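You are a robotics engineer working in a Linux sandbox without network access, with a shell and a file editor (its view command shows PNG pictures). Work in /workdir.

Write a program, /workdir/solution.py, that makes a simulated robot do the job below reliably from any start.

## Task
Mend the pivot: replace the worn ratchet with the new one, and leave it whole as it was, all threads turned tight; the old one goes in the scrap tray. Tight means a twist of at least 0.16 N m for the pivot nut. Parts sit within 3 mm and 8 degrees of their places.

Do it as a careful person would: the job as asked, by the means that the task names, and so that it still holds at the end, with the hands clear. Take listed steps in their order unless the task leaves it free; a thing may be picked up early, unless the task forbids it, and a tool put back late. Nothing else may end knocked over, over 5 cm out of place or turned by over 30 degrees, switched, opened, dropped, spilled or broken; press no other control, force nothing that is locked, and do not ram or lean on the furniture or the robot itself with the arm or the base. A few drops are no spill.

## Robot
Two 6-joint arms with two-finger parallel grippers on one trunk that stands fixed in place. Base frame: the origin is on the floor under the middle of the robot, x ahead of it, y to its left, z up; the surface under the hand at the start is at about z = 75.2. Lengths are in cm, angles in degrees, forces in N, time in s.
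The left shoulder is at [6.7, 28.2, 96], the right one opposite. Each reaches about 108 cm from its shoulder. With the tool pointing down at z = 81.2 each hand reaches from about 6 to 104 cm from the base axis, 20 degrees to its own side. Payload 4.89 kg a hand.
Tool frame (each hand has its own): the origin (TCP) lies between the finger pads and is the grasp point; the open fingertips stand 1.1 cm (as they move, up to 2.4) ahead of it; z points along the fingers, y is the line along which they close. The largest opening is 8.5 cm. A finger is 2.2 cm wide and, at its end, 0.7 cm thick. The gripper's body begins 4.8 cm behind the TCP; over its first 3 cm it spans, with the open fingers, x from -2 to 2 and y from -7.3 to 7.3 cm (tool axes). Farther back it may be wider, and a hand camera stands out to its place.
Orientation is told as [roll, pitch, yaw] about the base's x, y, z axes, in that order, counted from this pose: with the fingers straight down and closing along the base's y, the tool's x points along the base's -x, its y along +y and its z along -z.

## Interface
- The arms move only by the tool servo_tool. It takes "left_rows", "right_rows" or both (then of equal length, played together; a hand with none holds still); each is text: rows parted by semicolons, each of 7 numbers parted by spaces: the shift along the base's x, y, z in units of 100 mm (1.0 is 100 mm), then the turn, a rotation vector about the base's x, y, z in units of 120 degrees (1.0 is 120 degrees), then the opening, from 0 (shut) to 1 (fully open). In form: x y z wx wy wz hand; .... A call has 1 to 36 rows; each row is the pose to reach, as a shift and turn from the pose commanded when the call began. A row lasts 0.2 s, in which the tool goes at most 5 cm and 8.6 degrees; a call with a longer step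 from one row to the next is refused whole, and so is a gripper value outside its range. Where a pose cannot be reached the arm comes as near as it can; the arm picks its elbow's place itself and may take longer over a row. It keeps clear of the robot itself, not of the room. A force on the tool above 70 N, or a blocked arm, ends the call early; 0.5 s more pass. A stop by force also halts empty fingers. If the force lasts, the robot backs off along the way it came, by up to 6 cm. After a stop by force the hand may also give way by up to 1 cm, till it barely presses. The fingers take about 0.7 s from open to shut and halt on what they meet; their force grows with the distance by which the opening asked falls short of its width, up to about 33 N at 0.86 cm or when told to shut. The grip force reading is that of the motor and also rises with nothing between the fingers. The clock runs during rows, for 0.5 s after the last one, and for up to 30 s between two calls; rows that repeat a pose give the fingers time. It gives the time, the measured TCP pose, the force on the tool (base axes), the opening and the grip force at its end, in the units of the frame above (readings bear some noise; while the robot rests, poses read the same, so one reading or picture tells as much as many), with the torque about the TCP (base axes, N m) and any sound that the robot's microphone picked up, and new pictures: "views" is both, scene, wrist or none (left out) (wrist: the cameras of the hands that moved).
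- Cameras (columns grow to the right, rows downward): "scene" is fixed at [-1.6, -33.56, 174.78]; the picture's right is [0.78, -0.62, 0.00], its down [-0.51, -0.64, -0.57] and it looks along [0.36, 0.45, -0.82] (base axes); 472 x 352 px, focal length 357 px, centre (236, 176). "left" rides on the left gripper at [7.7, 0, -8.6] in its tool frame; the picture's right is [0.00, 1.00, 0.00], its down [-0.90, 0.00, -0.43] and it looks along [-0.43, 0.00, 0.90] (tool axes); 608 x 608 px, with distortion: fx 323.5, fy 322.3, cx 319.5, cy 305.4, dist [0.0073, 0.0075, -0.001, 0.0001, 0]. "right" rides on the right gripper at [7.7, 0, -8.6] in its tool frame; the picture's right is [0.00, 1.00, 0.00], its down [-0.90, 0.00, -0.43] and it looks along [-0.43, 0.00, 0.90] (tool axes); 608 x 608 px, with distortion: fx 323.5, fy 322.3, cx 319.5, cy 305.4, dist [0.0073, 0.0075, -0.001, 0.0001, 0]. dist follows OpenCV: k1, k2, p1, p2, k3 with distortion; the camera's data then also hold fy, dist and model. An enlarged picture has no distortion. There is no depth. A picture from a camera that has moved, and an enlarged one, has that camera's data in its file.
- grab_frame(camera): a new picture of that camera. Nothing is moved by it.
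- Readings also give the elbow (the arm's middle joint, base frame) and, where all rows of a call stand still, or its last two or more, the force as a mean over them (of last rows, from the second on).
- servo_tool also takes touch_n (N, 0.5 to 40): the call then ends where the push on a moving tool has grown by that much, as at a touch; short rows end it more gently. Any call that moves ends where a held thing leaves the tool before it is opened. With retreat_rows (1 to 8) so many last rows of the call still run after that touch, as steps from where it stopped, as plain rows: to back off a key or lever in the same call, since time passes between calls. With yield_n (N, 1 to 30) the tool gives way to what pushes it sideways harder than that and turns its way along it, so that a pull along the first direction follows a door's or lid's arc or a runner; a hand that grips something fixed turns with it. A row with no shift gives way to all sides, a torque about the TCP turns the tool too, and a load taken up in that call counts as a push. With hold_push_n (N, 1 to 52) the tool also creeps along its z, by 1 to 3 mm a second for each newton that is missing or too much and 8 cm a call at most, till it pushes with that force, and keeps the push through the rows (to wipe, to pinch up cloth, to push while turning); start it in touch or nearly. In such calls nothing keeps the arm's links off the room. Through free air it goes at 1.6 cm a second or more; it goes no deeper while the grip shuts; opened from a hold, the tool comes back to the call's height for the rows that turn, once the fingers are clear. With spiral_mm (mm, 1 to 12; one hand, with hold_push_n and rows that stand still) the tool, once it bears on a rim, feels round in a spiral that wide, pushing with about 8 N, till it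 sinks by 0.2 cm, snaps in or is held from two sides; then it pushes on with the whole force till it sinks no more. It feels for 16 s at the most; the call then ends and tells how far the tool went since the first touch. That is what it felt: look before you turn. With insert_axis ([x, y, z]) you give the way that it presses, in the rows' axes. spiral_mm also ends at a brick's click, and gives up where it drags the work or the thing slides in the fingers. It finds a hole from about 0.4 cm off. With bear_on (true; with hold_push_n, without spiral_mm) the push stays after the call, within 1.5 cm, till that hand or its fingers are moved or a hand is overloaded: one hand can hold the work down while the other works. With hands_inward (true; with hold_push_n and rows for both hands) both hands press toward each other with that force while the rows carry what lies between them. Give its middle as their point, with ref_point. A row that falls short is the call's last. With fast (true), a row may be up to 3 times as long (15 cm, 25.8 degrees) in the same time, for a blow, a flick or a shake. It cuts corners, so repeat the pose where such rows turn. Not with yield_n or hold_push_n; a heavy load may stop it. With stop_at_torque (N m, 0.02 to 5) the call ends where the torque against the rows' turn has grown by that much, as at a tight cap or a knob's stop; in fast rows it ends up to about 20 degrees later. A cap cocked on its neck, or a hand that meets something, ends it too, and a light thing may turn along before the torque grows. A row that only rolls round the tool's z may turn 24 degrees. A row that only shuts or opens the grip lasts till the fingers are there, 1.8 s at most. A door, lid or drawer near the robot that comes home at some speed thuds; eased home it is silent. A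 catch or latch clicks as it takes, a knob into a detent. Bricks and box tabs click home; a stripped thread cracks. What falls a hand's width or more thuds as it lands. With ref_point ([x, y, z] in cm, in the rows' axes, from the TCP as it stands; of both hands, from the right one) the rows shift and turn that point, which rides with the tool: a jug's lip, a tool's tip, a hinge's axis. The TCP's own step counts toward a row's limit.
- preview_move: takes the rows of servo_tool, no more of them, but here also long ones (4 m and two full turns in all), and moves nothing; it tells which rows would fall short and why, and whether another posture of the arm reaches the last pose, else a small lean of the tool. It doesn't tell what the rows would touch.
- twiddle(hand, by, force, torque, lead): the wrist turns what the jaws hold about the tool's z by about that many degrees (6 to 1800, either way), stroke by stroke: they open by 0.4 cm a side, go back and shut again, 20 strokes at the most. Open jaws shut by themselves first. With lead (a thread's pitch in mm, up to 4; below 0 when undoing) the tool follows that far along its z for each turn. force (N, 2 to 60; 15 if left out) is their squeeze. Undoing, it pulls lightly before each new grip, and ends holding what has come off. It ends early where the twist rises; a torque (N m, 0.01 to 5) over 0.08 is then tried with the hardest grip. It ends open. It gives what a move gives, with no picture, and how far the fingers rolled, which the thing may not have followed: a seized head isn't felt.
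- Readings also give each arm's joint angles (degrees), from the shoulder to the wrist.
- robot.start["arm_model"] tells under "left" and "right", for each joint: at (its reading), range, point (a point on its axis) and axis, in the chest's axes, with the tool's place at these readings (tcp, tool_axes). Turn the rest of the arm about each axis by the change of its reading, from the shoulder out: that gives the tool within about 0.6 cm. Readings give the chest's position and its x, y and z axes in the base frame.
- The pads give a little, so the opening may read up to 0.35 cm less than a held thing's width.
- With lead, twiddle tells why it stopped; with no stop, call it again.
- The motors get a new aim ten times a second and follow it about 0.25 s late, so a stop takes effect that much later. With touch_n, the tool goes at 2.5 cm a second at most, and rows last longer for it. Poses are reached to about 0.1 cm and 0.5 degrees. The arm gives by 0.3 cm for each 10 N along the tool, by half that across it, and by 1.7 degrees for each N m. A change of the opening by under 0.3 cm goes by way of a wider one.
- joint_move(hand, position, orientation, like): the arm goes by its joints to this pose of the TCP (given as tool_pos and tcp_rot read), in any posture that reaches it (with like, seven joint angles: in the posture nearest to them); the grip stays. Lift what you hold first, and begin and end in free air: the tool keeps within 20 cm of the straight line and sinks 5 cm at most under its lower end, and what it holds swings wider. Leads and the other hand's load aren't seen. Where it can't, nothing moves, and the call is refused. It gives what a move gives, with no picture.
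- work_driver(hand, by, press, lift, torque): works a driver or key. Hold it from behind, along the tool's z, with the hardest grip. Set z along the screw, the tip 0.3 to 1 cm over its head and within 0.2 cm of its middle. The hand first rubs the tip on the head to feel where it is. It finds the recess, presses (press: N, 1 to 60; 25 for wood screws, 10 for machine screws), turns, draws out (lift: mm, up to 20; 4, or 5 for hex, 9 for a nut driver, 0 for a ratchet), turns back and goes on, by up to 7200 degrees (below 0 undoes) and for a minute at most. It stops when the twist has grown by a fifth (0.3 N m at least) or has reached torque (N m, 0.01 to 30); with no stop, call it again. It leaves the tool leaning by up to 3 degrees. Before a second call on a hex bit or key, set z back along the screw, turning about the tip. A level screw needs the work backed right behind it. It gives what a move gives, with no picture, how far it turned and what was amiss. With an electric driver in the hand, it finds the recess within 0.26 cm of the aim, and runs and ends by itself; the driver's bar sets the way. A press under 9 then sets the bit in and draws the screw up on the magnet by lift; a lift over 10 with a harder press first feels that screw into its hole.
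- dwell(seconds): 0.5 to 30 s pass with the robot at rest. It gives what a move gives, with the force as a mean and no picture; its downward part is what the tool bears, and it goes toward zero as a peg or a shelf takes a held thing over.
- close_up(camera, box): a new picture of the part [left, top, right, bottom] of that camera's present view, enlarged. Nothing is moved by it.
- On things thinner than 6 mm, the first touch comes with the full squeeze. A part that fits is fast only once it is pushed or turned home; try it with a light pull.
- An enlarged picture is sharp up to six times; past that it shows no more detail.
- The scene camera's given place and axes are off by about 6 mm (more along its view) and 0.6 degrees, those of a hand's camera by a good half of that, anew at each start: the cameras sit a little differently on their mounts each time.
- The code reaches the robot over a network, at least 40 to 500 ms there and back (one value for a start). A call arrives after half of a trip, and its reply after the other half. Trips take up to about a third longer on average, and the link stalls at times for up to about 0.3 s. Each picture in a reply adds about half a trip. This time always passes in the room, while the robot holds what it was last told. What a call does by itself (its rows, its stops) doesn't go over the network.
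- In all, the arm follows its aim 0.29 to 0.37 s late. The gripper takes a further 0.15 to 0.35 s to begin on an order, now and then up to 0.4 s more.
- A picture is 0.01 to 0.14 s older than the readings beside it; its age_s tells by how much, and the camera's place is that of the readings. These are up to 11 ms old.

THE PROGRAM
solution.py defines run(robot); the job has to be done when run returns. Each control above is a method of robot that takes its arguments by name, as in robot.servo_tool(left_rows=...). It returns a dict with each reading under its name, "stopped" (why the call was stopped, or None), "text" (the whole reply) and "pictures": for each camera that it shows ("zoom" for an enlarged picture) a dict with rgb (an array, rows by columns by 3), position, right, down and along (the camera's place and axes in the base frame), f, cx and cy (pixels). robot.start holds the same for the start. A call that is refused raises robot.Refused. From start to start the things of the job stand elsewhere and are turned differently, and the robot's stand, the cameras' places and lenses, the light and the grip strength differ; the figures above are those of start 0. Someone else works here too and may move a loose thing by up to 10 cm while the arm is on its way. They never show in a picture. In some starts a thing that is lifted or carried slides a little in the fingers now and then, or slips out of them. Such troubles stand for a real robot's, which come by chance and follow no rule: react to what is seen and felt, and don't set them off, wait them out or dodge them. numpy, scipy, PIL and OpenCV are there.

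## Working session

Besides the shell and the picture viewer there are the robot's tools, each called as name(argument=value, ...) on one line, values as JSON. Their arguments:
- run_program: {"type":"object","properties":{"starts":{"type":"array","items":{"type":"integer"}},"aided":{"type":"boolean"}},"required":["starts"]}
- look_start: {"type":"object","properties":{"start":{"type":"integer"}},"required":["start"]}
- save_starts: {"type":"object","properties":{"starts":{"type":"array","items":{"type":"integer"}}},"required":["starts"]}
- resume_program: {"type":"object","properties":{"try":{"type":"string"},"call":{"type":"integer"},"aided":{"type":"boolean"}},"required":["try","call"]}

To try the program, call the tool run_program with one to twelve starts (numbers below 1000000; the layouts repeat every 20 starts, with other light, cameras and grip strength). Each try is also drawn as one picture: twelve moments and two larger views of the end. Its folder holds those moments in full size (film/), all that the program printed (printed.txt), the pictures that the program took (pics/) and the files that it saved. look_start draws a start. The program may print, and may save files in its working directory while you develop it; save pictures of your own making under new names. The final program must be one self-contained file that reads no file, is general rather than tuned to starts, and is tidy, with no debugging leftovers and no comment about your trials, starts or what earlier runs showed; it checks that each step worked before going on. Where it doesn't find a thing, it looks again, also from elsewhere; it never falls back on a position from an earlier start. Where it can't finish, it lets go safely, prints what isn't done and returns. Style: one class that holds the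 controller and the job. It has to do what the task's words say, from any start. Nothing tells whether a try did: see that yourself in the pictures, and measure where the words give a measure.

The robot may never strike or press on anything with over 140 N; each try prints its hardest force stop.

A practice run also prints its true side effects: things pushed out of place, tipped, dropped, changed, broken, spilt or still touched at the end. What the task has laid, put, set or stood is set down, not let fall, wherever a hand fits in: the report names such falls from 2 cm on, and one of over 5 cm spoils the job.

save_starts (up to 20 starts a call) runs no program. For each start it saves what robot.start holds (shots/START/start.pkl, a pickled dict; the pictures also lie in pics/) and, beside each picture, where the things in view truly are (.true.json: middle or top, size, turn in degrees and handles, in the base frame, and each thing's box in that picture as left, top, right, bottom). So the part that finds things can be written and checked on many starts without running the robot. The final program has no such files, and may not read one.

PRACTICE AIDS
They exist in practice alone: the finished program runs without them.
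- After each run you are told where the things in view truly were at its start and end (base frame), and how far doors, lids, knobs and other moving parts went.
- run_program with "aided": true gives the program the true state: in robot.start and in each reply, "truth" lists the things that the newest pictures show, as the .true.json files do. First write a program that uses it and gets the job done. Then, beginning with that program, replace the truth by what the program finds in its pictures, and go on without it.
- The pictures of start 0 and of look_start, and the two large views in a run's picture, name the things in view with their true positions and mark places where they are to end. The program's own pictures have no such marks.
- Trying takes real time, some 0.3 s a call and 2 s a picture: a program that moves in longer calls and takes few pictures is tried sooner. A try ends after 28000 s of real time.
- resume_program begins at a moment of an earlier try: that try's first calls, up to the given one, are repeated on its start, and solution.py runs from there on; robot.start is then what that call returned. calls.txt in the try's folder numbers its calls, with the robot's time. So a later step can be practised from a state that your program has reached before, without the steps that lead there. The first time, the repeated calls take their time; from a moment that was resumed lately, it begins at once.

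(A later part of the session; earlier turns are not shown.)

View /workdir/v/a.png

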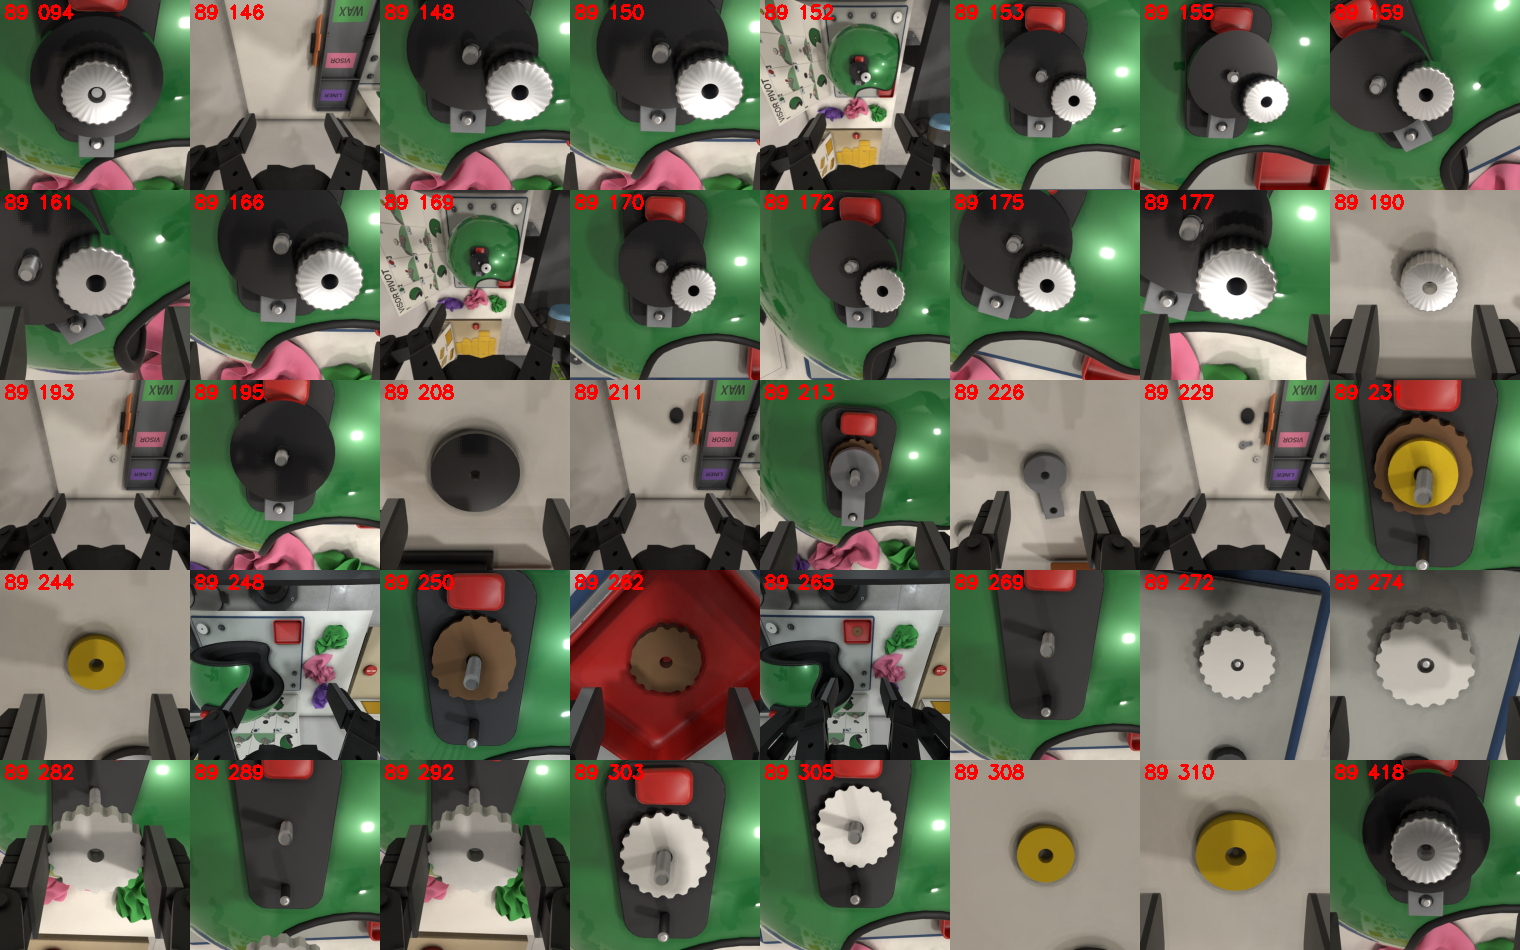

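View /workdir/runs/045_start89/film.png

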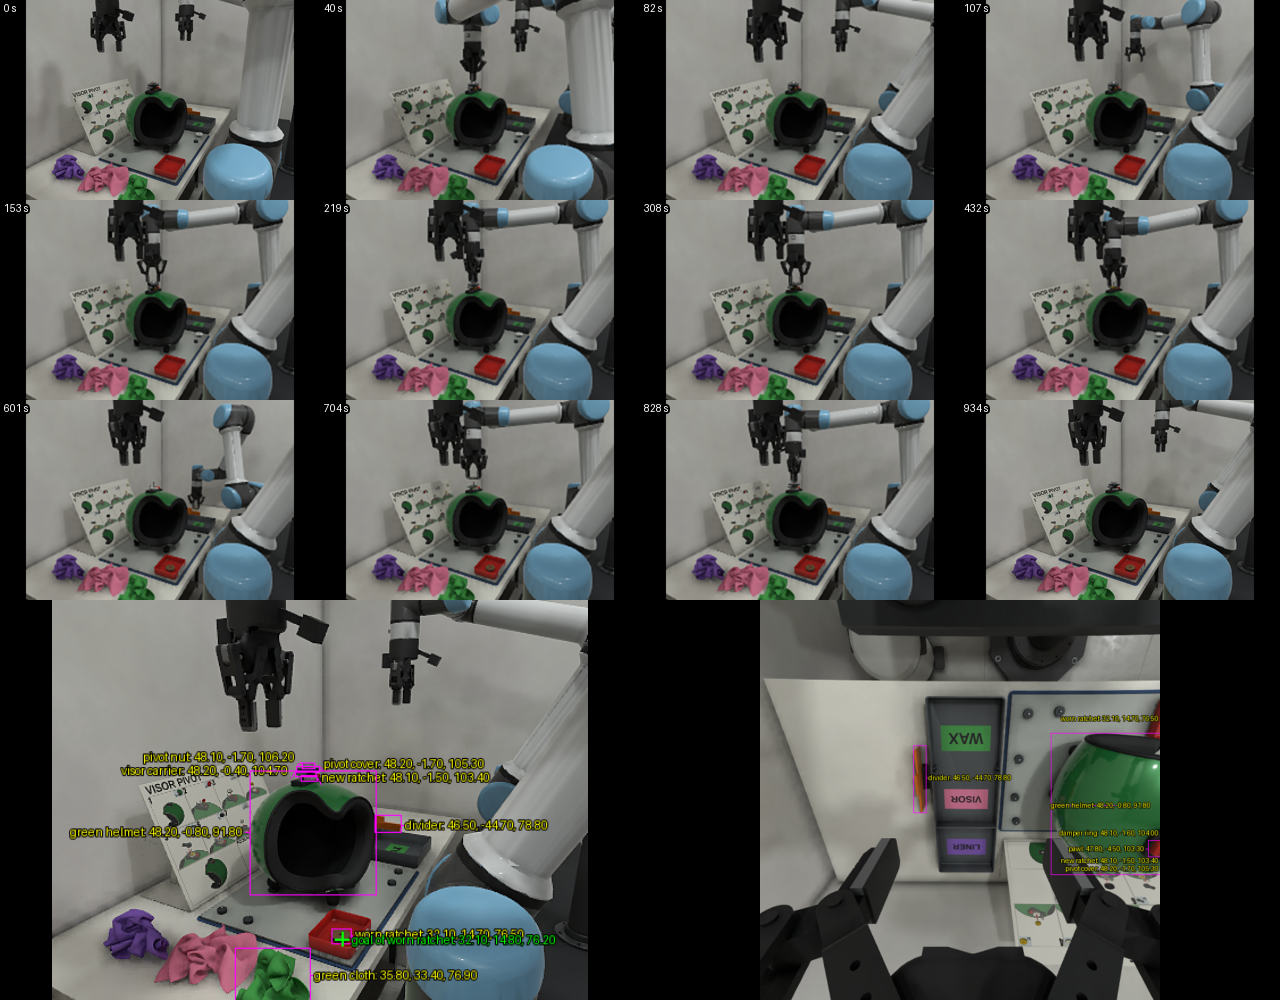

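```bash
cd /workdir && for r in 043 044 045; do for d in runs/${r}_start*; do echo -n "${d##*start}:$(ls $d/pics | grep -c png)/$(grep -c dwell $d/calls.txt) "; done; echo; done
for s in 83 87 90 91 88 81; do echo $s $(ls runs/045_start$s/pics | grep png | sed -n '49,100p' | sed -e 's/_zoom.png//' -e 's/.png//' | tr '\n' ' '); done
cmp solution.py runs/045_start80/solution.py && echo same; python3 -m pyflakes solution.py 2>&1 | head; grep -n -E "open\(|pickle|imwrite|truth|sleep" solution.py; grep -c "^class " solution.py; tail -5 solution.py
```

```text
56:74/8 57:74/44 58:74/8 59:74/8 60:76/8 61:76/8 62:76/8 63:74/8 64:74/8 65:74/8 66:74/8 67:81/8 
68:80/44 69:76/8 70:74/6 71:74/6 72:74/8 73:81/6 74:74/8 75:76/8 76:74/8 77:88/6 78:74/8 79:74/8 
80:74/8 81:82/8 82:74/8 83:78/44 84:74/8 85:74/6 86:74/8 87:74/18 88:78/8 89:96/8 90:76/6 91:80/8 
83 260_left 263 266 268 276 283 287 298 300 304 306 313 321 324 333 335 339 341 348 355 357 360 362 370 376 378 381 383 391 405
87 222_left 225 229 231 238 246 248 251 253 261 267 270 273 275 283 289 291 294 296 304 310 313 316 318 325 339
90 223_left 226 230 232 239 247 249 253 255 262 273 276 287 289 292 294 302 308 310 314 316 323 331 333 336 338 345 359
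91 221_left 224 228 230 237 245 247 250 252 260 266 269 272 274 282 283 292 296 299 301 309 315 317 320 322 330 336 338 341 344 351 365
88 215 227 231_left 234 239 241 249 258 260 263 265 273 279 281 285 287 294 302 304 307 309 317 324 327 337 339 342 344 351 365
81 221_left 224 227 230 237 245 247 250 252 260 268 270 273 275 283_right 284 286 289 292 295 302 311 313 316 318 325 332 334 337 339 347 357 360 374
same
python3.13: No module named pyflakes
1
              "Done: the new ratchet is in, the nut is tight, and the worn ratchet is in the tray.")


def run(robot):
    PivotMender(robot).mend()
```

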